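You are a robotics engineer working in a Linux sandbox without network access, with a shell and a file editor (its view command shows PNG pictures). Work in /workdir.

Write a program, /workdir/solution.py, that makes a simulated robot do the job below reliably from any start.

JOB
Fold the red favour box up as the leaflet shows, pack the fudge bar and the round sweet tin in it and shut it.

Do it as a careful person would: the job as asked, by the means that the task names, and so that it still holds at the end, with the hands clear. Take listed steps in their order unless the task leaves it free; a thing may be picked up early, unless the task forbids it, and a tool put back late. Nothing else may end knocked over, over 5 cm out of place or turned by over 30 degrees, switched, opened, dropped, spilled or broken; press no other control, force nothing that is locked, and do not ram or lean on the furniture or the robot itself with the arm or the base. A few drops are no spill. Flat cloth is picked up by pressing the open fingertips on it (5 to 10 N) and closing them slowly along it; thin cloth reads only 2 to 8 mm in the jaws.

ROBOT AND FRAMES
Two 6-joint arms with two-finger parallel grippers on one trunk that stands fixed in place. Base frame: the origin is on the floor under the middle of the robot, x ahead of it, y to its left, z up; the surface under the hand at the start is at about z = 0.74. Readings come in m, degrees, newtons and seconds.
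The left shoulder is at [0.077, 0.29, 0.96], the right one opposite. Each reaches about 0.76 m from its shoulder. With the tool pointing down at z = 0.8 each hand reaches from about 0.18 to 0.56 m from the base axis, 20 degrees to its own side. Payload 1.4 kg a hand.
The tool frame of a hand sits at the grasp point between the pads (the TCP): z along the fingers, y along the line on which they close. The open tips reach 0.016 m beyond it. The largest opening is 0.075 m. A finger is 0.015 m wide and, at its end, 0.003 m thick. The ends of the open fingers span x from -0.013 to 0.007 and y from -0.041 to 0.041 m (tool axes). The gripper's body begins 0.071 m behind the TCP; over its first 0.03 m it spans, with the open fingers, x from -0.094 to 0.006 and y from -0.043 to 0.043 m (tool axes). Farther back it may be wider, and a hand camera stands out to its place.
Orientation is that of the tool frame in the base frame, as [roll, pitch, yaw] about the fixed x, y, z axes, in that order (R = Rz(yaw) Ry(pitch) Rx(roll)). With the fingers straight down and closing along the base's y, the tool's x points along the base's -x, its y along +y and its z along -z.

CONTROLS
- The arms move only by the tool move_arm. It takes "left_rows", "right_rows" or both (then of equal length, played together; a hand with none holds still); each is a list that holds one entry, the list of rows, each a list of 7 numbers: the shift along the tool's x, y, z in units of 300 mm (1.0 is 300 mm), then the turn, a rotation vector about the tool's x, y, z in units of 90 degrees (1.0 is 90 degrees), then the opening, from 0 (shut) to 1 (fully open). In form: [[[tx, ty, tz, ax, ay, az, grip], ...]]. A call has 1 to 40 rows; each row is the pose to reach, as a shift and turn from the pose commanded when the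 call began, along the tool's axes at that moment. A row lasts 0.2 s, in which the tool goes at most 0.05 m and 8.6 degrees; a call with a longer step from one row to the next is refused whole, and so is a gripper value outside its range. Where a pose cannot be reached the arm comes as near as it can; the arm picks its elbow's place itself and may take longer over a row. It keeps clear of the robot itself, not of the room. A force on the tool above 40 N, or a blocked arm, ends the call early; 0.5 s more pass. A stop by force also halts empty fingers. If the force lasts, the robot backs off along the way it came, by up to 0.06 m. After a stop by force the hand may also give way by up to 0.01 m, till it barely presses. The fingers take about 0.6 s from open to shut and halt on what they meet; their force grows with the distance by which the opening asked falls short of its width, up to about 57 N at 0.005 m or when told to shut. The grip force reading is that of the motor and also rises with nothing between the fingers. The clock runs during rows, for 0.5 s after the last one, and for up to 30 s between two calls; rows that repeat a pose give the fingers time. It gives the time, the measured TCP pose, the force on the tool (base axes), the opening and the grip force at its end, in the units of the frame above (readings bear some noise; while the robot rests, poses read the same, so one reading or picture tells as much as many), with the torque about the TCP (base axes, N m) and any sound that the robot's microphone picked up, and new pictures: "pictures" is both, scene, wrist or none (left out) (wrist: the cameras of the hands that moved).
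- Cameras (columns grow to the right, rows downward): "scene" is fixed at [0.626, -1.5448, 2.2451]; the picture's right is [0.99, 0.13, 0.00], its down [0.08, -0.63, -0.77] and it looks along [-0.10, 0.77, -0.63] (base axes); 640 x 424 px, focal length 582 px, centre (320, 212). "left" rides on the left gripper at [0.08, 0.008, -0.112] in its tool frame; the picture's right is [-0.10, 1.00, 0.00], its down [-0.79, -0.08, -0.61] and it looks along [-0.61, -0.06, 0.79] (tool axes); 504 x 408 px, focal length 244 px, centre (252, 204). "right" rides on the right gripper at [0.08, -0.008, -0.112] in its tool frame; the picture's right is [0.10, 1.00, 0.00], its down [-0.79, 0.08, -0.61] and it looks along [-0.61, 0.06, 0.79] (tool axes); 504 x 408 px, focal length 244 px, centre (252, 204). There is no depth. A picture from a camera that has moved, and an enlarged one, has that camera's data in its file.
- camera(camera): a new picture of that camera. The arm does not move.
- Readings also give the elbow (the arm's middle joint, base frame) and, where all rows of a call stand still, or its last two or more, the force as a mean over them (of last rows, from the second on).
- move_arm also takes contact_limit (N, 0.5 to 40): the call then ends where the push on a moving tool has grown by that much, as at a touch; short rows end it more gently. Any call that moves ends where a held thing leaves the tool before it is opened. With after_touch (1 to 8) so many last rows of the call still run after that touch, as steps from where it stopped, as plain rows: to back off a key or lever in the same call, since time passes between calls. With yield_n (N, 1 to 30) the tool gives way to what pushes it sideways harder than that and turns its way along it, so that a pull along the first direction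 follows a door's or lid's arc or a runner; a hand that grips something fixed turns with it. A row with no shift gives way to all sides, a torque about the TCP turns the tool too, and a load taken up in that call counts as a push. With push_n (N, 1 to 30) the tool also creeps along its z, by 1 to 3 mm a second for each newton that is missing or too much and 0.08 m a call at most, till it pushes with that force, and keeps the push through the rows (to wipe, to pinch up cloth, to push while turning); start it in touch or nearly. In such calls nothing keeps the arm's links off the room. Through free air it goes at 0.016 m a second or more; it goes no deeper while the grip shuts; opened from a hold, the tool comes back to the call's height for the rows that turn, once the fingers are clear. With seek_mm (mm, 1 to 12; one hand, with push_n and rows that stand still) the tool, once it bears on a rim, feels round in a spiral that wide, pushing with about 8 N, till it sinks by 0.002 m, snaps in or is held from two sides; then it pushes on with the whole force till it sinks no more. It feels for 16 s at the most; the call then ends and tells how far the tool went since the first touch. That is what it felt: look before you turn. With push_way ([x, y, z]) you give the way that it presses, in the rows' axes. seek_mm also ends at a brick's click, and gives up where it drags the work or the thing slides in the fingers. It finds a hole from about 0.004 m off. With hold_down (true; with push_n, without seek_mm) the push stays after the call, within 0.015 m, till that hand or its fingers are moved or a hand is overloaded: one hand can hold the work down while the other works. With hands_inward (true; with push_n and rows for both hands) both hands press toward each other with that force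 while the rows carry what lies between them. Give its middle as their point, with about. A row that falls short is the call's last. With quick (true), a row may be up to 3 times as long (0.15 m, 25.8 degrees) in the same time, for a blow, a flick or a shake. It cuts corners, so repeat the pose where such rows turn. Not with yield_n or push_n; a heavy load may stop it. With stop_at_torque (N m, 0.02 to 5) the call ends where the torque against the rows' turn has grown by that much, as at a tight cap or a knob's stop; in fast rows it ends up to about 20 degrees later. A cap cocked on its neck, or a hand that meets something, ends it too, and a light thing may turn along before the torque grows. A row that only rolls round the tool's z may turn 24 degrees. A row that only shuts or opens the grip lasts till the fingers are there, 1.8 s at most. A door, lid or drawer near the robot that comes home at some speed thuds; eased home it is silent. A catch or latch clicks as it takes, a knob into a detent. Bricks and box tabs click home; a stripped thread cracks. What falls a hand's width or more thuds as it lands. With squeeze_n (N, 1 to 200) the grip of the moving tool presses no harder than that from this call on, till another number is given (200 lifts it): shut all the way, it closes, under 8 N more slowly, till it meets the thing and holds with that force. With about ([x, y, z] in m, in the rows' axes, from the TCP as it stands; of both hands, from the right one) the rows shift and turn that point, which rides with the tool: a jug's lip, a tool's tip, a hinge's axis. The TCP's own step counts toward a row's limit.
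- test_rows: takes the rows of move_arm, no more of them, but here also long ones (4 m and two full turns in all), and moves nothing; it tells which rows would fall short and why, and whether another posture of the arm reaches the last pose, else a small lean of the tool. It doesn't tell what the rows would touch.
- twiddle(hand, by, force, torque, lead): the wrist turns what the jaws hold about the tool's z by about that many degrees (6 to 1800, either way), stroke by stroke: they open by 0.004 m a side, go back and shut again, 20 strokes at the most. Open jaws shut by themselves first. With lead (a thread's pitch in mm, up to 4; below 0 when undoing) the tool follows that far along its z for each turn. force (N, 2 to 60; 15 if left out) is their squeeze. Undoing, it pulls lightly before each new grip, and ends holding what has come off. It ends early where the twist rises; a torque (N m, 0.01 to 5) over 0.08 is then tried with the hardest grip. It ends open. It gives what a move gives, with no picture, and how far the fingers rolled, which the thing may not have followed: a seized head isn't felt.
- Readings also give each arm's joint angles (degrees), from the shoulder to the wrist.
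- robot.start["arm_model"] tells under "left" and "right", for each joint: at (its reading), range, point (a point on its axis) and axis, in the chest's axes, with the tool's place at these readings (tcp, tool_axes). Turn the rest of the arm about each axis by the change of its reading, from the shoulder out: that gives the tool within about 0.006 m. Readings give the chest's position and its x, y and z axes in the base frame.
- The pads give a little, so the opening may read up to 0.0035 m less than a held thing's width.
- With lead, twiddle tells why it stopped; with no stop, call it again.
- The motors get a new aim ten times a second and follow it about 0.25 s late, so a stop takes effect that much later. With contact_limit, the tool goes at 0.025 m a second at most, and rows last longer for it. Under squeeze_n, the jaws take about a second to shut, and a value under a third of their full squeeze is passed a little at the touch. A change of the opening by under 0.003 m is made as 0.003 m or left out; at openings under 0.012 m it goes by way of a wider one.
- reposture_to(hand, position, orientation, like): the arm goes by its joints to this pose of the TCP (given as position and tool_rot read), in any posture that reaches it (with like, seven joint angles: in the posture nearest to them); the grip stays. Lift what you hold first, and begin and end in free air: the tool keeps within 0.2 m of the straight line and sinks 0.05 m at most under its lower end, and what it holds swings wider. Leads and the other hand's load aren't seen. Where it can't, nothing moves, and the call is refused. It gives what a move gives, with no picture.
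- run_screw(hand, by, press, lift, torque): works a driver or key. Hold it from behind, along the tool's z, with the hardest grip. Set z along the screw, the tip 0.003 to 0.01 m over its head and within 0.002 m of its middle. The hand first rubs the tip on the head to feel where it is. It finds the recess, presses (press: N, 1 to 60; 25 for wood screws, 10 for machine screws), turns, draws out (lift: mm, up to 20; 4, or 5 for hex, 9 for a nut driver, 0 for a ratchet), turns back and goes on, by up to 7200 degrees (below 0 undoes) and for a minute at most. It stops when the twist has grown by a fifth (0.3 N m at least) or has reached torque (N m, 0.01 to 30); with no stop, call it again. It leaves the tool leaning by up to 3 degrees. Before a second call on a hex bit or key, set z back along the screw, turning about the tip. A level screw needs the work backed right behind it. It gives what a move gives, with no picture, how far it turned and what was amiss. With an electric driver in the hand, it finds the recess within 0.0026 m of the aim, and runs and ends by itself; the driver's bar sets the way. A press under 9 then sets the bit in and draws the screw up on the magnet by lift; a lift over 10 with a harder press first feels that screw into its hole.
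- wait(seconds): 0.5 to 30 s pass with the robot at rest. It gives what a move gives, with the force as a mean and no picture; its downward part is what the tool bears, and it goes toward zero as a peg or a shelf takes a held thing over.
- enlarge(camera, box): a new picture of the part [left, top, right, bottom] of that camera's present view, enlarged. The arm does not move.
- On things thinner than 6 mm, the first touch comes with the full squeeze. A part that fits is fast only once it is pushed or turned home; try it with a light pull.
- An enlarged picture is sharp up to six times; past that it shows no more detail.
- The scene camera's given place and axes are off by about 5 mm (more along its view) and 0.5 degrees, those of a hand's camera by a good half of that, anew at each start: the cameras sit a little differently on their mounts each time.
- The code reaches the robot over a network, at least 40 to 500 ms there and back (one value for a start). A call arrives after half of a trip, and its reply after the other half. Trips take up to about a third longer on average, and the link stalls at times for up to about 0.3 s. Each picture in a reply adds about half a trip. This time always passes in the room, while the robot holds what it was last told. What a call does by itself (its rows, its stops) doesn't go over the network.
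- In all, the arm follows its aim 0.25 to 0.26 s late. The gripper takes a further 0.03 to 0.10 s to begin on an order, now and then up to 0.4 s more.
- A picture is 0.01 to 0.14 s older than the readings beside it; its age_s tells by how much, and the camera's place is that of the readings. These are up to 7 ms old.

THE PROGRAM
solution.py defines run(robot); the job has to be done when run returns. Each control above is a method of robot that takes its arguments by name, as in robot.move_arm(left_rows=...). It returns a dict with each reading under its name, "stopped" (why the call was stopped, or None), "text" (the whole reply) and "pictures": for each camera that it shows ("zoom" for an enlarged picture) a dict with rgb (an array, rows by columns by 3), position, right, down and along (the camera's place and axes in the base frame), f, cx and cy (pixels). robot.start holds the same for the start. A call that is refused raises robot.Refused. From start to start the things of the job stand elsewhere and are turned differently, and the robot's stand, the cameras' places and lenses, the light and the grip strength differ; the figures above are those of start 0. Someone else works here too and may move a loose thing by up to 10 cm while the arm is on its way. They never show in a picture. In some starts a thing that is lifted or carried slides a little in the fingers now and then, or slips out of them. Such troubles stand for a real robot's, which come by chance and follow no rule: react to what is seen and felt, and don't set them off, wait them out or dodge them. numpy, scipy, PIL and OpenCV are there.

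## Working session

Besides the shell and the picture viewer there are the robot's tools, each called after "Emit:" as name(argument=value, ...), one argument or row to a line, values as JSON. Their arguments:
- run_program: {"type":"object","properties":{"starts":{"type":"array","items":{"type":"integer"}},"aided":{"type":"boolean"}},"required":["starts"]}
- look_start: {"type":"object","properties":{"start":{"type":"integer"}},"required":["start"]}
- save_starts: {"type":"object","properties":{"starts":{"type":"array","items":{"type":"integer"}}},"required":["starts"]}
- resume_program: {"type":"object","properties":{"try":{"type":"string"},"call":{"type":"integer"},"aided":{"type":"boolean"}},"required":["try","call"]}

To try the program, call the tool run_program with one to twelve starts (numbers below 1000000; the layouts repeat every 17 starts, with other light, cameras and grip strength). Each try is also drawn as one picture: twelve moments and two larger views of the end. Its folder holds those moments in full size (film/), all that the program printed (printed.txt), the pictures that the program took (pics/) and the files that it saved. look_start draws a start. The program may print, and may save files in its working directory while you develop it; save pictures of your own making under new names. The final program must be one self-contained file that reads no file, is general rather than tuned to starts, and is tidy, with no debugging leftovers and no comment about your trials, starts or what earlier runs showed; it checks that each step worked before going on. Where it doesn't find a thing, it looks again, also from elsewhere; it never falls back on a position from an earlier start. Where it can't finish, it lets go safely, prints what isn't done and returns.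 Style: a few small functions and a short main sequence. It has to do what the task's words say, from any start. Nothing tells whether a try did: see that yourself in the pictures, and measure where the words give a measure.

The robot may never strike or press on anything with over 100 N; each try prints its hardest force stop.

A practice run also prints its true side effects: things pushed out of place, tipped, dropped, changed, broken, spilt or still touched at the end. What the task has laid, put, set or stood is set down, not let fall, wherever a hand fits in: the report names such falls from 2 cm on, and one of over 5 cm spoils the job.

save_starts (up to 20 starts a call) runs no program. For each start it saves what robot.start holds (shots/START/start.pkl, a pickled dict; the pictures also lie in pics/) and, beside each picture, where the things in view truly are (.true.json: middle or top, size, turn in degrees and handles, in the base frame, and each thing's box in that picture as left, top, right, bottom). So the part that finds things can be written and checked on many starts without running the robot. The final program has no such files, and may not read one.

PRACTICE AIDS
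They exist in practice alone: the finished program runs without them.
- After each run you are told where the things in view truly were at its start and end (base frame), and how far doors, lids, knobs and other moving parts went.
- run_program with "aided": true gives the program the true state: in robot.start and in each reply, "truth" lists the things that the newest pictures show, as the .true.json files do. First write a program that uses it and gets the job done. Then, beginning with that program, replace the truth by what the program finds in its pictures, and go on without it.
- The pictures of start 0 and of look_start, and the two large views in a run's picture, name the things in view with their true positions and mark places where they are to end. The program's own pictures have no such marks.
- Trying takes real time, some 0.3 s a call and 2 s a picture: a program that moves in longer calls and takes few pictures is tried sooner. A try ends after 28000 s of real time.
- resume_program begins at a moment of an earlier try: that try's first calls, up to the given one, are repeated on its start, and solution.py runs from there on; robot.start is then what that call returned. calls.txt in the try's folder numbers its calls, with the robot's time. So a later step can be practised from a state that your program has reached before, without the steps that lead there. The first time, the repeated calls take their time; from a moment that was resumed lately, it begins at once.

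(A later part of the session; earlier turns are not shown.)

```bash
cd /workdir/dev
python3 - <<'EOF'
s=open('sim.py').read()
s=s.replace(".6*(d.qpos[s.ci]-s.yld),np.maximum(0,d.qpos[s.ci]+2*s.yld))",".67*(d.qpos[s.ci]-s.yld),d.qpos[s.ci]+1.1*s.yld)").replace("K=3.7,yld=20,mu=1.0,mucard=.5","K=1.3,yld=32,mu=.7,mucard=.4").replace('frictionloss="{k*.015}" armature="2e-5" range="-100 175"','frictionloss="{k*.085}" solimpfriction=".999 .9999 .001" solreffriction=".004 1" armature="4e-5" range="-100 171"').replace('size="2 2 1" friction=".5"','size="2 2 1" friction=".4"')
s=s.replace("s.d.qpos[i]=s.m.qpos_spring[i]=np.radians(v)","s.d.qpos[i]=np.radians(v);s.m.qpos_spring[i]=np.radians(max(0,v-4))")
open('sim.py','w').write(s)
s=open('exp.py').read()
s=s[:s.index('def st_front')]
s+='''def sync(rig):
    t=rig.tracker;off=DEV.setdefault('off',t.state[:2]-tbox()[:2,3]);t.state[:2]=tbox()[:2,3]+off;t.state[5]=turn_of(tbox())[2];t.state[ANGLES]=[tang(c) for c in CREASES]
def look(arm,keep=False):
    rig=arm.rig;t=rig.tracker;shot=arm.shoot();sync(rig)
    if keep: save(shot.rgb)
def pinch(a,c,x,lean,cs,cycles):
    rig=a.rig;pt=lambda w:(.004,cs*w/2,TIP)
    def P(roll,w): return rig.hinge(c)@pose((x,-.005,CARD/2),roll*X)@hand_at((0,0,0),(-cs*sin(lean),0,-cos(lean)),cs*X,pt(w))
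    a.travel(pose(.05*Z)@P(-1.6,JAWS));look(a)
    a.move([pose(.008*Z)@P(-1.6,JAWS)]);a.trim()
    a.move([P(-1.6,JAWS)]*2,force=[0*Z,-12*Z],point=pt(.05))
    w=apply(inv(PANELS[c].hinge),PANELS[c].outline)[:,1].max()+.004
    for k in range(cycles):
        a.move([P(-1.6,w)],force=-16*Z,point=pt(.05),jaws=0,squeeze_n=14+5*k);w=a.width
        if w<.01: break
        a.move([P(r,w) for r in(5,25,46)],force=-20*Z,point=pt(w));w=a.width;show(a,'rolled',pt(w))
        if w<.01: a.move([P(0,w)],force=-5*Z);break
        a.move([P(46,JAWS),P(20,JAWS),P(0,JAWS)],force=-12*Z,point=pt(JAWS),jaws=JAWS,pace=.035)
    a.move([a.goal],squeeze_n=200);show(a,'pinched');sync(rig)
def bend(a,c,angles,start,**kw):
    H=a.rig.hinge(c);G=inv(H@pose(turn=start*X))@a.goal
    a.move([H@pose(turn=k*X)@G for k in angles],**kw)
def tip(rig,p,u,cam): return rig.box@hand_at(np.array(p)/1000,-np.array(u,float),cam)
def hold(b,T,n=22): b.travel(pose(.04*Z)@T,jaws=0);b.move([T,T],force=[0*Z,-n*Z]);show(b,'hold')
def off(b,by=.05*Z): b.move([b.tool,pose(by)@b.tool])
def carry(a,x,y,yaw):
    rig=a.rig;sync(rig);G=pose((x,y,TABLE+CARD/2),yaw*Z);a.move([G@inv(rig.box)@a.goal],force=-2*Z,pace=.015);show(a,'carried');sync(rig)
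def st_front(rig):
    a=rig.left;sync(rig);c='front wall'
    pinch(a,c,-.06,15,1,7)
    G=lambda k:rig.hinge(c)@pose(turn=(k-90)*X)@hand_at((-.06,0,.012),(-sin(15),0,-cos(15)),X)
    a.move([a.goal,G(90),G(90)],jaws=[.012,.012,0]);sync(rig)
    a.move([G(k) for k in(115,143)],force=-12*Z);rig.call('wait',seconds=3);show(a,'over');a.move([G(110),G(88)]);sync(rig)
    x,y=rig.box[:2,3];carry(a,np.clip(x,.32,.39),y-max(0,.32-x)/2-.02,-55)
    a.move([G(80),pose(.09*Z)@G(80)],jaws=JAWS);look(a);show(a,'free')
def st_lift(rig):
    a,b=rig.left,rig.right
    pinch(a,'left lid wing',.08,10,-1,1);off(a)
    T=lambda p,u:tip(rig,p,u,(-.25,-1,0))
    a.travel(T((-170,211,45),(-1,.25,1)),jaws=0);look(a,1)
    hold(b,tip(rig,(30,-10,1.4),(.5,-.2,.85),(1,-.3,0)))
    a.move([T((-165,211,6),(-1,.25,1))]);a.trim();show(a,'hover')
    arc=lambda x,r,k:(x,66.5+r*cos(k),r*sin(k))
    for way in([((-160,211,2),(-1,.25,1)),((-146,211,2.5),(-1,.25,1))],[((-135,211,10),(-1,.25,.9)),((-115,209,30),(-1,.3,.7))],[(arc(-88,138,27),(-.85,.4,.4))],[(arc(-80,110,50),(-.8,.5,.35))],[(arc(-70,85,72),(-.65,.6,.42))],[(arc(-50,75,88),(-.55,.65,.5)),(arc(-40,70,102),(-.5,.6,.6))]):
        a.move([T(*w) for w in way],pace=.012);show(a,'lift');LOCAL(rig) and zoom(rig,(0,.1,.08),.22,(-.3,.35,.25))
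    a.move([T(arc(-40,70,70),(-.5,.7,.5)),T(arc(-20,85,38),(-.4,.8,.45))]);show(a,'back');sync(rig);zoom(rig,(0,.1,.08),.22,(-.3,.35,.25))
def st_over(rig):
    a,b=rig.left,rig.right;arc=lambda x,r,k:(x,66.5+r*cos(k),r*sin(k))
    off(b);hold(b,tip(rig,(160,-10,1.4),(.6,-.1,.8),-Y),25)
    T=lambda p,e:tip(rig,p,(-.35,cos(e),sin(e)),(-1,-.2,0))
    a.move([T(arc(60,80,38),30)]);look(a,1)
    for k in([55,80],[100,120],[132,141]):
        a.move([T(arc(65,np.interp(j,[55,140],[72,57]),j-3),j*.75-15) for j in k],force=[rig.box[:3,:3]@(0,-sin(j),cos(j))*(j-50)/15 for j in k],pace=.012);show(a,k[-1])
    rig.call('wait',seconds=3);zoom(rig,(0,.05,.08),.22,(.3,.35,.25))
    a.move([T(arc(65,65,j),j*.75-15) for j in(110,85,60)]);show(a,'free');off(b);sync(rig)
'''
open('exp.py','w').write(s)
EOF
python3 go.py local 15 cal,front,lift,over | cut -c1-220 | tail -42
```

```text
5 see r 236 261 [339.7 248.5] -38.6 true [346 249 -0 -38 0]
7 see r 243 284 [339.1 248.9] -38.2 true [346 249 -0 -38 0]
9 see r 165 167 [337.5 249.3] -37.8 true [346 249 -0 -38 0]
12 see l 159 163 [343.7 248.9] -37.9 true [346 249 -0 -38 0]
14 see l 212 236 [344.4 247.8] -38.0 true [346 249 -0 -38 0]
16 see l 165 175 [344.2 248.9] -38.0 true [346 249 -0 -38 0]
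MARK cal 16 t=31 [346 249 -0 -38 0]
23 rolled l tip 58 -67 3 err -2 -3 -1 F -10 -17 20 w61.5/14 [346 249 -0 -38 0] fw:49 Lf+/f=28 Lf-/fw=22 Lf+/fw=18
26 rolled l tip 59 -69 5 err -1 -6 3 F -11 -16 25 w57.4/19 [346 249 -0 -38 0] fw:61 Lf+/fw=35 Lf-/fw=28 Lf+/f=17
29 rolled l tip 59 -68 7 err -1 -5 4 F -12 -14 29 w54.5/24 [346 250 0 -38 0] fw:64 Lf+/fw=39 Lf-/fw=36
32 rolled l tip 60 -68 10 err 0 -5 6 F -13 -12 32 w51.3/29 [346 250 0 -38 0] fw:67 Lf+/fw=37 Lf-/fw=43
  STOP force [-19.   0.  37.]
Traceback (most recent call last):
  File "/tmp/loc15/prog.py", line 668, in pinch
    a.move([P(r,w) for r in(5,25,46)],force=-20*Z,point=pt(w));w=a.width;show(a,'rolled',pt(w))
    ~~~~~~^^^^^^^^^^^^^^^^^^^^^^^^^^^^^^^^^^^^^^^^^^^^^^^^^^^^
  File "/tmp/loc15/prog.py", line 447, in move
    self.follow(rows, **options)
    ~~~~~~~~~~~^^^^^^^^^^^^^^^^^
  File "/tmp/loc15/prog.py", line 472, in follow
    raise Failed(f"the {self.hand} hand was stopped on its way")
Failed: the left hand was stopped on its way

35  l tip 63 -99 11 err 0 0 0 F -7 -2 19 w44.7/34 [345 249 0 -38 0] fw:36 Lf+/fw=37 Lf-/fw=45 Lf+/f=18
35  r tip 277 -418 258 err -1 -1 0 F 4 6 2 w75.0/0 [345 249 0 -38 0] 
 real 11s
```

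```bash
cd /workdir/dev; python3 - <<'EOF'
s=open('exp.py').read()
a=s.index("    a.move([pose(.008*Z)@P(-1.6,JAWS)]);a.trim()");b=s.index("def bend")
s=s[:a]+'''    for k in range(cycles):
        a.move([pose(.006*Z)@P(-1.6,JAWS)],pace=.035);a.trim()
        a.move([P(-1.6,JAWS)]*2,force=[0*Z,-22*Z],point=pt(.06))
        w=apply(inv(PANELS[c].hinge),PANELS[c].outline)[:,1].max()+.004
        a.move([P(-1.6,w)],force=-22*Z,point=pt(.06),jaws=w-.02,squeeze_n=14);w=a.width;show(a,'squeezed',pt(w))
        a.move([P(r,w) for r in(5,25,47)],force=-20*Z,point=pt(w));show(a,'rolled',pt(a.width))
        a.move([P(47,JAWS)]*2,force=[-8*Z,0*Z],point=pt(JAWS),jaws=JAWS,squeeze_n=200)
    a.move([pose(.05*Z)@P(20,JAWS)],pace=.035);show(a,'pinched');sync(rig)
'''+s[b:]
s=s.replace("pinch(a,c,-.06,15,1,7)","pinch(a,c,-.06,15,1,2)").replace("pinch(a,'left lid wing',.08,10,-1,1);off(a)","pinch(a,'left lid wing',.08,10,-1,1)")
s=s.replace("    a.move([a.goal,G(90),G(90)],jaws=[.012,.012,0]);sync(rig)\n","""    out=rig.hinge(c)[:3,1];a.move([pose(.028*out+.04*Z)@G(75),pose(.028*out)@G(75)])
    a.move([pose(.03*out)@G(75),G(75),G(75)],jaws=[.04,0,0],pace=.008);show(a,'gripped');sync(rig)
""")
open('exp.py','w').write(s)
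EOF
python3 go.py local 15 front,lift,over from=cal | cut -c1-220 | tail -42
```

```text
22 squeezed l tip 58 -63 0 err -2 -1 -1 F -8 -6 25 w67.9/14 [346 248 0 -38 0] Lf+/f=34 Lf-/fw=16
23 rolled l tip 59 -67 3 err -1 -4 -1 F -10 -17 20 w61.0/14 [346 249 -0 -38 0] fw:49 Lf+/f=32 Lf-/fw=22 Lf+/fw=17
28 squeezed l tip 57 -66 1 err -3 0 -1 F -9 -5 25 w61.7/14 [345 249 0 -37 0] fw:17 Lf+/fw=19 Lf-/fw=16 Lf+/f=21
29 rolled l tip 58 -66 3 err -2 -3 0 F -11 -16 22 w59.0/14 [345 249 -0 -37 0] fw:67 Lf+/f=16 Lf+/fw=16 Lf-/fw=23
31 pinched l tip 64 -97 65 err 0 0 0 F 12 7 -1 w75.0/0 [346 251 -0 -36 0] fw:31 Lf+/fw=12 Lf-/fw=16 Lf+/f=21
  STOP force [-12.  -4.  40.]
Traceback (most recent call last):
  File "/tmp/loc15/prog.py", line 683, in st_front
    a.move([pose(.03*out)@G(75),G(75),G(75)],jaws=[.04,0,0],pace=.008);show(a,'gripped');sync(rig)
    ~~~~~~^^^^^^^^^^^^^^^^^^^^^^^^^^^^^^^^^^^^^^^^^^^^^^^^^^^^^^^^^^^^
  File "/tmp/loc15/prog.py", line 447, in move
    self.follow(rows, **options)
    ~~~~~~~~~~~^^^^^^^^^^^^^^^^^
  File "/tmp/loc15/prog.py", line 472, in follow
    raise Failed(f"the {self.hand} hand was stopped on its way")
Failed: the left hand was stopped on its way

33  l tip 64 -62 25 err 0 0 0 F 0 0 1 w2.3/57 [355 260 0 -36 0] fw:71 Lf+/fw=72 Lf-/fw=68
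33  r tip 265 -428 258 err 0 -1 0 F 4 6 3 w75.0/0 [355 260 0 -36 0] 
 real 4s
```

```bash
cd /workdir/dev; python3 - <<'EOF'
s=open('exp.py').read()
s=s.replace("G=lambda k:rig.hinge(c)@pose(turn=(k-90)*X)@hand_at((-.06,0,.012)","G=lambda k,r=.028:rig.hinge(c)@pose(turn=(k-90)*X)@hand_at((-.06,0,r)")
s=s.replace("pose(.028*out+.04*Z)@G(75),pose(.028*out)@G(75)","pose(.028*out+.04*Z)@G(75,.014),pose(.028*out)@G(75,.014)").replace("[pose(.03*out)@G(75),G(75),G(75)],jaws=[.04,0,0]","[pose(.03*out)@G(75,.014),G(75),G(75),G(75),G(90),G(90)],jaws=[.045,0,0,0,.01,0]")
open('exp.py','w').write(s)
EOF
python3 go.py local 15 front,lift,over from=cal | cut -c1-220 | tail -42
```

```text
22 squeezed l tip 58 -63 0 err -2 -1 -1 F -8 -6 25 w67.9/14 [346 248 0 -38 0] Lf+/f=34 Lf-/fw=16
23 rolled l tip 59 -67 3 err -1 -4 -1 F -10 -17 20 w61.0/14 [346 249 -0 -38 0] fw:49 Lf+/f=32 Lf-/fw=22 Lf+/fw=17
28 squeezed l tip 57 -66 1 err -3 0 -1 F -9 -5 25 w61.7/14 [345 249 0 -37 0] fw:17 Lf+/fw=19 Lf-/fw=16 Lf+/f=21
29 rolled l tip 58 -66 3 err -2 -3 0 F -11 -16 22 w59.0/14 [345 249 -0 -37 0] fw:67 Lf+/f=16 Lf+/fw=16 Lf-/fw=23
31 pinched l tip 64 -97 65 err 0 0 0 F 12 7 -1 w75.0/0 [346 251 -0 -36 0] fw:31 Lf+/fw=12 Lf-/fw=16 Lf+/f=21
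33 gripped l tip 62 -52 34 err 2 15 6 F -15 3 23 w2.3/57 [357 264 -0 -36 0] fw:85 Lf-/fw=98 Lf+/fw=93
  STOP force [-16.   8.  36.]
Traceback (most recent call last):
  File "/tmp/loc15/prog.py", line 684, in st_front
    a.move([G(k) for k in(115,143)],force=-12*Z);rig.call('wait',seconds=3);show(a,'over');a.move([G(110),G(88)]);sync(rig)
    ~~~~~~^^^^^^^^^^^^^^^^^^^^^^^^^^^^^^^^^^^^^^
  File "/tmp/loc15/prog.py", line 447, in move
    self.follow(rows, **options)
    ~~~~~~~~~~~^^^^^^^^^^^^^^^^^
  File "/tmp/loc15/prog.py", line 472, in follow
    raise Failed(f"the {self.hand} hand was stopped on its way")
Failed: the left hand was stopped on its way

34  l tip 61 -60 34 err 0 0 0 F 10 5 0 w2.3/57 [357 263 -0 -36 0] fw:101 Lf+/fw=72 Lf-/fw=68
34  r tip 264 -445 258 err 0 -1 0 F 4 6 3 w75.0/0 [357 263 -0 -36 0] 
 real 5s
```

```bash
cd /workdir/dev; python3 - <<'EOF'
s=open('exp.py').read()
s=s.replace("G(75),G(75),G(75),G(90),G(90)],jaws=[.045,0,0,0,.01,0],pace=.008);","G(75,.032),G(75,.032)],jaws=[.045,0,0],pace=.008);show(a,'closed');a.move([G(88,.032)]);a.move([G(88,.032)],jaws=.014);a.move([G(88)]);a.move([G(88)],jaws=0);")
open('exp.py','w').write(s)
EOF
python3 go.py local 15 front,lift,over from=cal | cut -c1-220 | tail -n +6
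```

```text
33 closed l tip 61 -61 39 err 1 14 8 F -2 1 8 w2.3/57 [358 265 -0 -36 0] fw:70 Lf-/fw=63 Lf+/fw=69
37 gripped l tip 61 -44 37 err 1 23 9 F -4 3 31 w2.4/57 [364 273 -0 -36 0] fw:80 Lf+/fw=71 Lf-/fw=67
  STOP force [-21.   5.  42.]
Traceback (most recent call last):
  File "/tmp/loc15/prog.py", line 684, in st_front
    a.move([G(k) for k in(115,143)],force=-12*Z);rig.call('wait',seconds=3);show(a,'over');a.move([G(110),G(88)]);sync(rig)
    ~~~~~~^^^^^^^^^^^^^^^^^^^^^^^^^^^^^^^^^^^^^^
  File "/tmp/loc15/prog.py", line 447, in move
    self.follow(rows, **options)
    ~~~~~~~~~~~^^^^^^^^^^^^^^^^^
  File "/tmp/loc15/prog.py", line 472, in follow
    raise Failed(f"the {self.hand} hand was stopped on its way")
Failed: the left hand was stopped on its way

38  l tip 60 -68 37 err 0 0 0 F 8 3 0 w2.3/57 [364 272 -0 -36 0] fw:87 Lf+/fw=71 Lf-/fw=60
38  r tip 262 -457 258 err 0 -1 0 F 4 6 3 w75.0/0 [364 272 -0 -36 0] 
 real 5s
```

```bash
cd /workdir/dev; cat > dbg.py <<'EOF'
exec(open('/workdir/dev/exp.py').read())
_show=show
def show(a,tag='',pt=(0,0,TIP)):
    import mujoco
    _show(a,tag,pt);s=a.rig.robot;f=np.zeros(6)
    if tag==TAG:
        for i,c in enumerate(s.d.contact):
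            mujoco.mj_contactForce(s.m,s.d,i,f);W=inv(s.body('floor'))
            if f[0]>1: print([s.m.geom(g).name for g in c.geom],apply(W,c.pos)*1000,W[:3,:3]@c.frame[:3],f[:3],round(c.dist*1000,2))
        print(a.aim-a.joints,a.preload,a.slack)
EOF
python3 go.py local 15 front from=cal exp=dbg.py set="TAG='gripped'"| cut -c1-220 | tail -n +6 | head -20
```

```text
33 closed l tip 61 -61 39 err 1 14 8 F -2 1 8 w2.3/57 [358 265 -0 -36 0] fw:70 Lf-/fw=63 Lf+/fw=69
37 gripped l tip 61 -44 37 err 1 23 9 F -4 3 31 w2.4/57 [364 273 -0 -36 0] fw:80 Lf+/fw=71 Lf-/fw=67
['table#', 'floor#29'] [ 99.  -66.5  -1.4] [-0.  0.  1.] [2.3 0.5 0.2] -0.02
['table#', 'floor#30'] [103.8 -66.5  -1.4] [-0.  0.  1.] [2.4 0.4 0.2] -0.02
['table#', 'floor#30'] [108.2 -66.5  -1.4] [-0.  0.  1.] [2.4 0.4 0.2] -0.02
['table#', 'floor#31'] [ 99.  -20.   -1.4] [-0.  0.  1.] [1.3 0.4 0.1] -0.01
['table#', 'floor#31'] [103.8 -20.   -1.4] [-0.  0.  1.] [1.3 0.4 0.1] -0.01
['table#', 'floor#33'] [ 99.  -66.5  -1.4] [-0.  0.  1.] [2.3 0.5 0.2] -0.02
['table#', 'floor#33'] [103.8 -66.5  -1.4] [-0.  0.  1.] [2.4 0.4 0.2] -0.02
['table#', 'floor#33'] [ 99.  -49.5  -1.4] [-0.  0.  1.] [1.9 0.4 0.1] -0.02
['table#', 'floor#33'] [103.8 -49.5  -1.4] [-0.  0.  1.] [2.  0.4 0.1] -0.02
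['table#', 'right outer wall#48'] [108.2 -68.   -1.4] [-0.  0.  1.] [1.5 0.3 0.1] -0.02
['front wall#38', 'Lf+#7'] [ 54.5 -71.5  37.3] [-0.   1.   0.2] [29.9 -6.5 -0.4] -0.27
['front wall#38', 'Lf+#7'] [ 63.9 -71.9  39.8] [-0.   1.   0.2] [30.5 -6.2 -0.5] -0.27
['front wall#38', 'Lf-#10'] [ 52.4 -74.5  39.4] [ 0.  -1.  -0.2] [15.8 11.   0.9] -0.22
['front wall#38', 'Lf-#10'] [ 65.5 -75.1  42.9] [ 0.  -1.  -0.2] [15.1 10.6  0.9] -0.22
['front wall#38', 'Lf-#10'] [ 74.8 -78.6  63.8] [ 0.  -1.  -0.2] [10.7  7.4  1. ] -0.22
['front wall#38', 'Lf-#10'] [ 45.4 -78.7  63.8] [ 0.  -1.  -0.2] [10.4  7.2  1.1] -0.22
[-0.2  1.   0.5 -0.2  6.3 -2. ] [0. 0. 0. 0. 0. 0.] [ 0.   0.2  0.2 -0.5  0.6  0.5]
  STOP force [-21.   5.  42.]
```

```bash
cd /workdir; ls -la . dev dev/src; cat dev/src/a_geom.py
```

```text
.:
total 120
drwxr-xr-x  7 agent agent  4096 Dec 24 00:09 .
drwxr-xr-x 22 root  root   4096 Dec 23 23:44 ..
drwxr-xr-x  3 agent agent  4096 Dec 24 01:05 dev
drwxr-xr-x  2 agent agent  4096 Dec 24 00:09 pics
drwxr-xr-x 28 agent agent  4096 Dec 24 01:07 runs
drwxr-xr-x 19 agent agent  4096 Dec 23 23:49 shots
-rw-r--r--  1 agent agent 89117 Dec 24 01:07 solution.py
drwxr-xr-x  3 agent agent  4096 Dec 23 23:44 start0

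dev:
total 244
drwxr-xr-x 3 agent agent  4096 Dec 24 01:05 .
drwxr-xr-x 7 agent agent  4096 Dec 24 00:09 ..
-rw-r--r-- 1 agent agent   555 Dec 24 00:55 base.py
-rw-r--r-- 1 agent agent  3371 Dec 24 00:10 cal.py
-rw-r--r-- 1 agent agent  2742 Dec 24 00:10 cal2.py
-rw-r--r-- 1 agent agent 77149 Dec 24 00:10 calres.pkl
-rw-r--r-- 1 agent agent  2678 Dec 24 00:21 colfit.py
-rw-r--r-- 1 agent agent  2487 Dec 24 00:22 colfit2.py
-rw-r--r-- 1 agent agent   463 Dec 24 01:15 dbg.py
-rw-r--r-- 1 agent agent  1488 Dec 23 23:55 dry.py
-rw-r--r-- 1 agent agent  1209 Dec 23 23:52 e1.py
-rw-r--r-- 1 agent agent  1044 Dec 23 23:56 e2.py
-rw-r--r-- 1 agent agent  1322 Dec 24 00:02 e3.py
-rw-r--r-- 1 agent agent   976 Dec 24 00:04 e4.py
-rw-r--r-- 1 agent agent  1546 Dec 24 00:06 e5.py
-rw-r--r-- 1 agent agent  1518 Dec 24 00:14 e6.py
-rw-r--r-- 1 agent agent  1560 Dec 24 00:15 e6b.py
-rw-r--r-- 1 agent agent  1512 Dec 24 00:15 e7.py
-rw-r--r-- 1 agent agent  1911 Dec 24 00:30 e8.py
-rw-r--r-- 1 agent agent  5380 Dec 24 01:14 exp.py
-rw-r--r-- 1 agent agent   599 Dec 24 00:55 f1.py
-rw-r--r-- 1 agent agent  1584 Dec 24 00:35 fing.py
-rw-r--r-- 1 agent agent   769 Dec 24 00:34 fr.py
-rw-r--r-- 1 agent agent  1636 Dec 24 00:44 go.py
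-rw-r--r-- 1 agent agent  4528 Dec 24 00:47 harness.py
-rw-r--r-- 1 agent agent   602 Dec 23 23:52 kin.py
-rwxr-xr-x 1 agent agent   390 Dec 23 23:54 last.sh
-rw-r--r-- 1 agent agent  1410 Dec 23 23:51 lay.py
-rw-r--r-- 1 agent agent  5425 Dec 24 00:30 lib0.py
-rw-r--r-- 1 agent agent  5075 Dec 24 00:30 lib1.py
-rw-r--r-- 1 agent agent   614 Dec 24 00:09 rect.py
-rw-r--r-- 1 agent agent 15517 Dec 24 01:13 sim.py
drwxr-xr-x 2 agent agent  4096 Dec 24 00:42 src
-rw-r--r-- 1 agent agent  1523 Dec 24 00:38 t1.py
-rw-r--r-- 1 agent agent  1956 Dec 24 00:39 t2.py
-rw-r--r-- 1 agent agent  1132 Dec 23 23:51 util.py

dev/src:
total 40
drwxr-xr-x 2 agent agent  4096 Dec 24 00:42 .
drwxr-xr-x 3 agent agent  4096 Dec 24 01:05 ..
-rw-r--r-- 1 agent agent  6836 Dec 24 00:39 a_geom.py
-rw-r--r-- 1 agent agent  8754 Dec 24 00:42 b_vision.py
-rw-r--r-- 1 agent agent 10127 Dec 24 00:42 c_motion.py
"""Fold the red favour box as its leaflet shows, pack the fudge and the tin, and shut it.

Lengths are in metres and angles in degrees. Poses are 4 x 4 matrices. The box frame lies in the
middle of the floor panel, with x to the box's right, y toward the lid and z up.
"""
from collections import namedtuple

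import cv2
import numpy as np
from numpy.linalg import inv, norm
from scipy import ndimage
from scipy.spatial.transform import Rotation

TABLE = 0.74
CARD = 0.0028
TIP = 0.016
JAWS = 0.075
X, Y, Z = np.eye(3)


class Failed(Exception):
    """A step did not work."""


# ---------------------------------------------------------------- poses

def sin(angle):
    return np.sin(np.radians(angle))


def cos(angle):
    return np.cos(np.radians(angle))


def unit(v):
    return v / (norm(v, axis=-1, keepdims=True) + 1e-12)


def pose(place=(0, 0, 0), turn=(0, 0, 0)):
    """The pose with this place and this rotation vector."""
    T = np.eye(4)
    T[:3, :3] = cv2.Rodrigues(np.radians(turn))[0]
    T[:3, 3] = place
    return T


def turn_of(T):
    return Rotation.from_matrix(T[:3, :3]).as_rotvec(degrees=True)


def apply(T, points):
    return np.asarray(points) @ T[:3, :3].T + T[:3, 3]


def blend(A, B, share):
    T = A @ pose(turn=share * turn_of(inv(A) @ B))
    T[:3, 3] += share * (B - A)[:3, 3]
    return T


def hand_at(place, along, camera, point=(0, 0, TIP)):
    """The tool pose that has `point` at `place`, the fingers `along` and the camera on that side."""
    z = unit(np.array(along, float))
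    y = unit(np.cross(z, camera))
    T = np.eye(4)
    T[:3, :3] = np.stack([np.cross(y, z), y, z], 1)
    T[:3, 3] = place - T[:3, :3] @ point
    return T


# ---------------------------------------------------------------- the arms' geometry

LINKS = [((0, 0, 0), Z), ((0.02, 0, 0), Y), ((0, 0, 0.264), Y), ((-0.06, 0, 0.245), Y),
         ((0, 0, 0.074), X), ((0, 0, 0), Z)]
WRIST = np.array([-0.044, 0, -0.1663])
MASSES = np.array([0, 1.47, 0.98, 0.47, 0.4, 0.7])
CENTRES = np.array([(0, 0, 0), (0, 0, 0.132), (-0.054, 0, 0.122), (0.05, 0, 0.06), (0, 0, 0), (0, 0, 0.07)])
LOWEST = np.array([-140, -85, 20, -87, -87, -117])
HIGHEST = np.array([140, 115, 173, 87, 87, 117])
FOOT = {"left": np.array([0.06, 0.3, 0.96]), "right": np.array([0.06, -0.3, 0.96])}


def link_poses(hand, joints):
    """The poses of the six joints and of the tool."""
    poses = [pose(FOOT[hand])]
    for (shift, axis), angle in zip(LINKS, joints):
        poses.append(poses[-1] @ pose(shift, axis * angle))
    return np.array(poses[1:] + [poses[-1] @ pose(-WRIST)])


def joint_torques(links, point, force):
    """What a force on this point does about each joint."""
    axes = np.array([T[:3, :3] @ axis for T, (_, axis) in zip(links, LINKS)])
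    return (np.cross(point - links[:6, :3, 3], force) * axes).sum(-1)


def joints_for(hand, T):
    """The joint angles that put the tool at T; out of reach the arm is left stretched."""
    wrist = apply(T, WRIST) - FOOT[hand]
    swing = np.degrees(np.arctan2(wrist[1], wrist[0]))
    pitch, lean, roll = Rotation.from_matrix((pose(turn=-swing * Z) @ T)[:3, :3]).as_euler("YXZ", degrees=True)
    pitch = (pitch + 30) % 360 - 30
    out, up = np.hypot(*wrist[:2]) - 0.02 - 0.074 * sin(pitch), wrist[2] - 0.074 * cos(pitch)
    upper, fore = 0.264, np.hypot(0.06, 0.245)
    bend = np.degrees(np.arccos(np.clip((out**2 + up**2 - upper**2 - fore**2) / (2 * upper * fore), -1, 1)))
    shoulder = np.degrees(np.arctan2(out, up) - np.arctan2(fore * sin(bend), upper + fore * cos(bend)))
    elbow = bend + np.degrees(np.arctan2(0.06, 0.245))
    return np.array([swing, shoulder, elbow, pitch - shoulder - elbow, lean, roll])


def true_tool(hand, joints, errors):
    """Where the tool is at these motor angles, given the errors of its foot, its joints and their sag."""
    links = link_poses(hand, joints)
    centres = np.array([apply(T, centre) for T, centre in zip(links, CENTRES)])
    load = MASSES @ np.tril(joint_torques(links, centres[:, None], -9.81 * Z))
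    tool = link_poses(hand, joints + errors[6:12] + errors[12:18] * load)[-1]
    return pose(FOOT[hand] + errors[:3], errors[3:6]) @ pose(-FOOT[hand]) @ tool


# ---------------------------------------------------------------- the box's geometry

Panel = namedtuple("Panel", "parent hinge outline")


def cut_panel(parent, at, outward, outline):
    """A panel of the flat blank (mm). Its hinge frame has x along the crease and y out over the panel."""
    y = np.array([*outward, 0.0])
    hinge = pose(np.array([*at, 0]) / 1000)
    hinge[:3, :2] = np.stack([np.cross(y, Z), y], 1)
    corners = cv2.convexHull(np.float32(outline))[:, 0] / 1000
    return Panel(parent, hinge, np.c_[corners, np.zeros(len(corners))])


def cut_blank():
    def across(*half):
        return [(side * x, y) for x, y in half for side in (1, -1)]

    panels = {
        "floor": cut_panel(None, (0, 0), (0, 1), across((108.2, -66.5), (108.2, 66.5))),
        "front wall": cut_panel("floor", (0, -66.5), (0, -1), across((106.3, -66.5), (106.3, -131.4))),
        "back wall": cut_panel("floor", (0, 66.5), (0, 1), across((106.3, 66.5), (106.3, 131.4))),
        "lid": cut_panel("back wall", (0, 131.4), (0, 1), across((97.3, 131.4), (97.3, 260.7))),
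        "tuck flap": cut_panel("lid", (0, 260.7), (0, 1), across(
            (92.5, 260.7), (92.5, 298), (89.6, 309), (81.5, 317), (70.5, 320))),
    }
    ear = [(105, 70), (163.5, 70), (167.4, 74), (167.4, 113), (142.6, 126.7), (105, 129.2)]
    wing = [(97, 134.5), (107, 136.2), (115, 140), (124, 146.6), (136, 160.2), (153, 188.6), (153, 235), (97, 254.6)]
    for side, sign in (("right", 1), ("left", -1)):
        for name, parent, at, outline in (
                ("front ear", "front wall", (105, -66.5), [(x, -y) for x, y in ear]),
                ("back ear", "back wall", (105, 66.5), ear),
                ("outer wall", "floor", (108.2, 0), [(108.2, 68), (173.3, 68), (173.3, -68), (108.2, -68)]),
                ("wall top", f"{side} outer wall", (173.3, 0), [(173.3, 63.7), (180.2, 63.7), (180.2, -63.7), (173.3, -63.7)]),
                ("inner wall", f"{side} wall top", (180.2, 0), [(180.2, 63.7), (243.5, 60.6), (243.5, -60.6), (180.2, -63.7)]),
                ("lid wing", "lid", (97, 131.4), wing)):
            panels[f"{side} {name}"] = cut_panel(parent, (sign * at[0], at[1]), (sign, 0), np.array(outline) * (sign, 1))
    return panels


PANELS = cut_blank()
CREASES = list(PANELS)[1:]


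def panel_poses(floor, angles):
    """For each panel, the pose that carries it from the flat blank to where it is."""
    poses = {"floor": floor}
    for name, angle in zip(CREASES, angles):
        parent, hinge, _ = PANELS[name]
        poses[name] = poses[parent] @ pose(hinge[:3, 3], angle * hinge[:3, 0]) @ pose(-hinge[:3, 3])
    return poses
```

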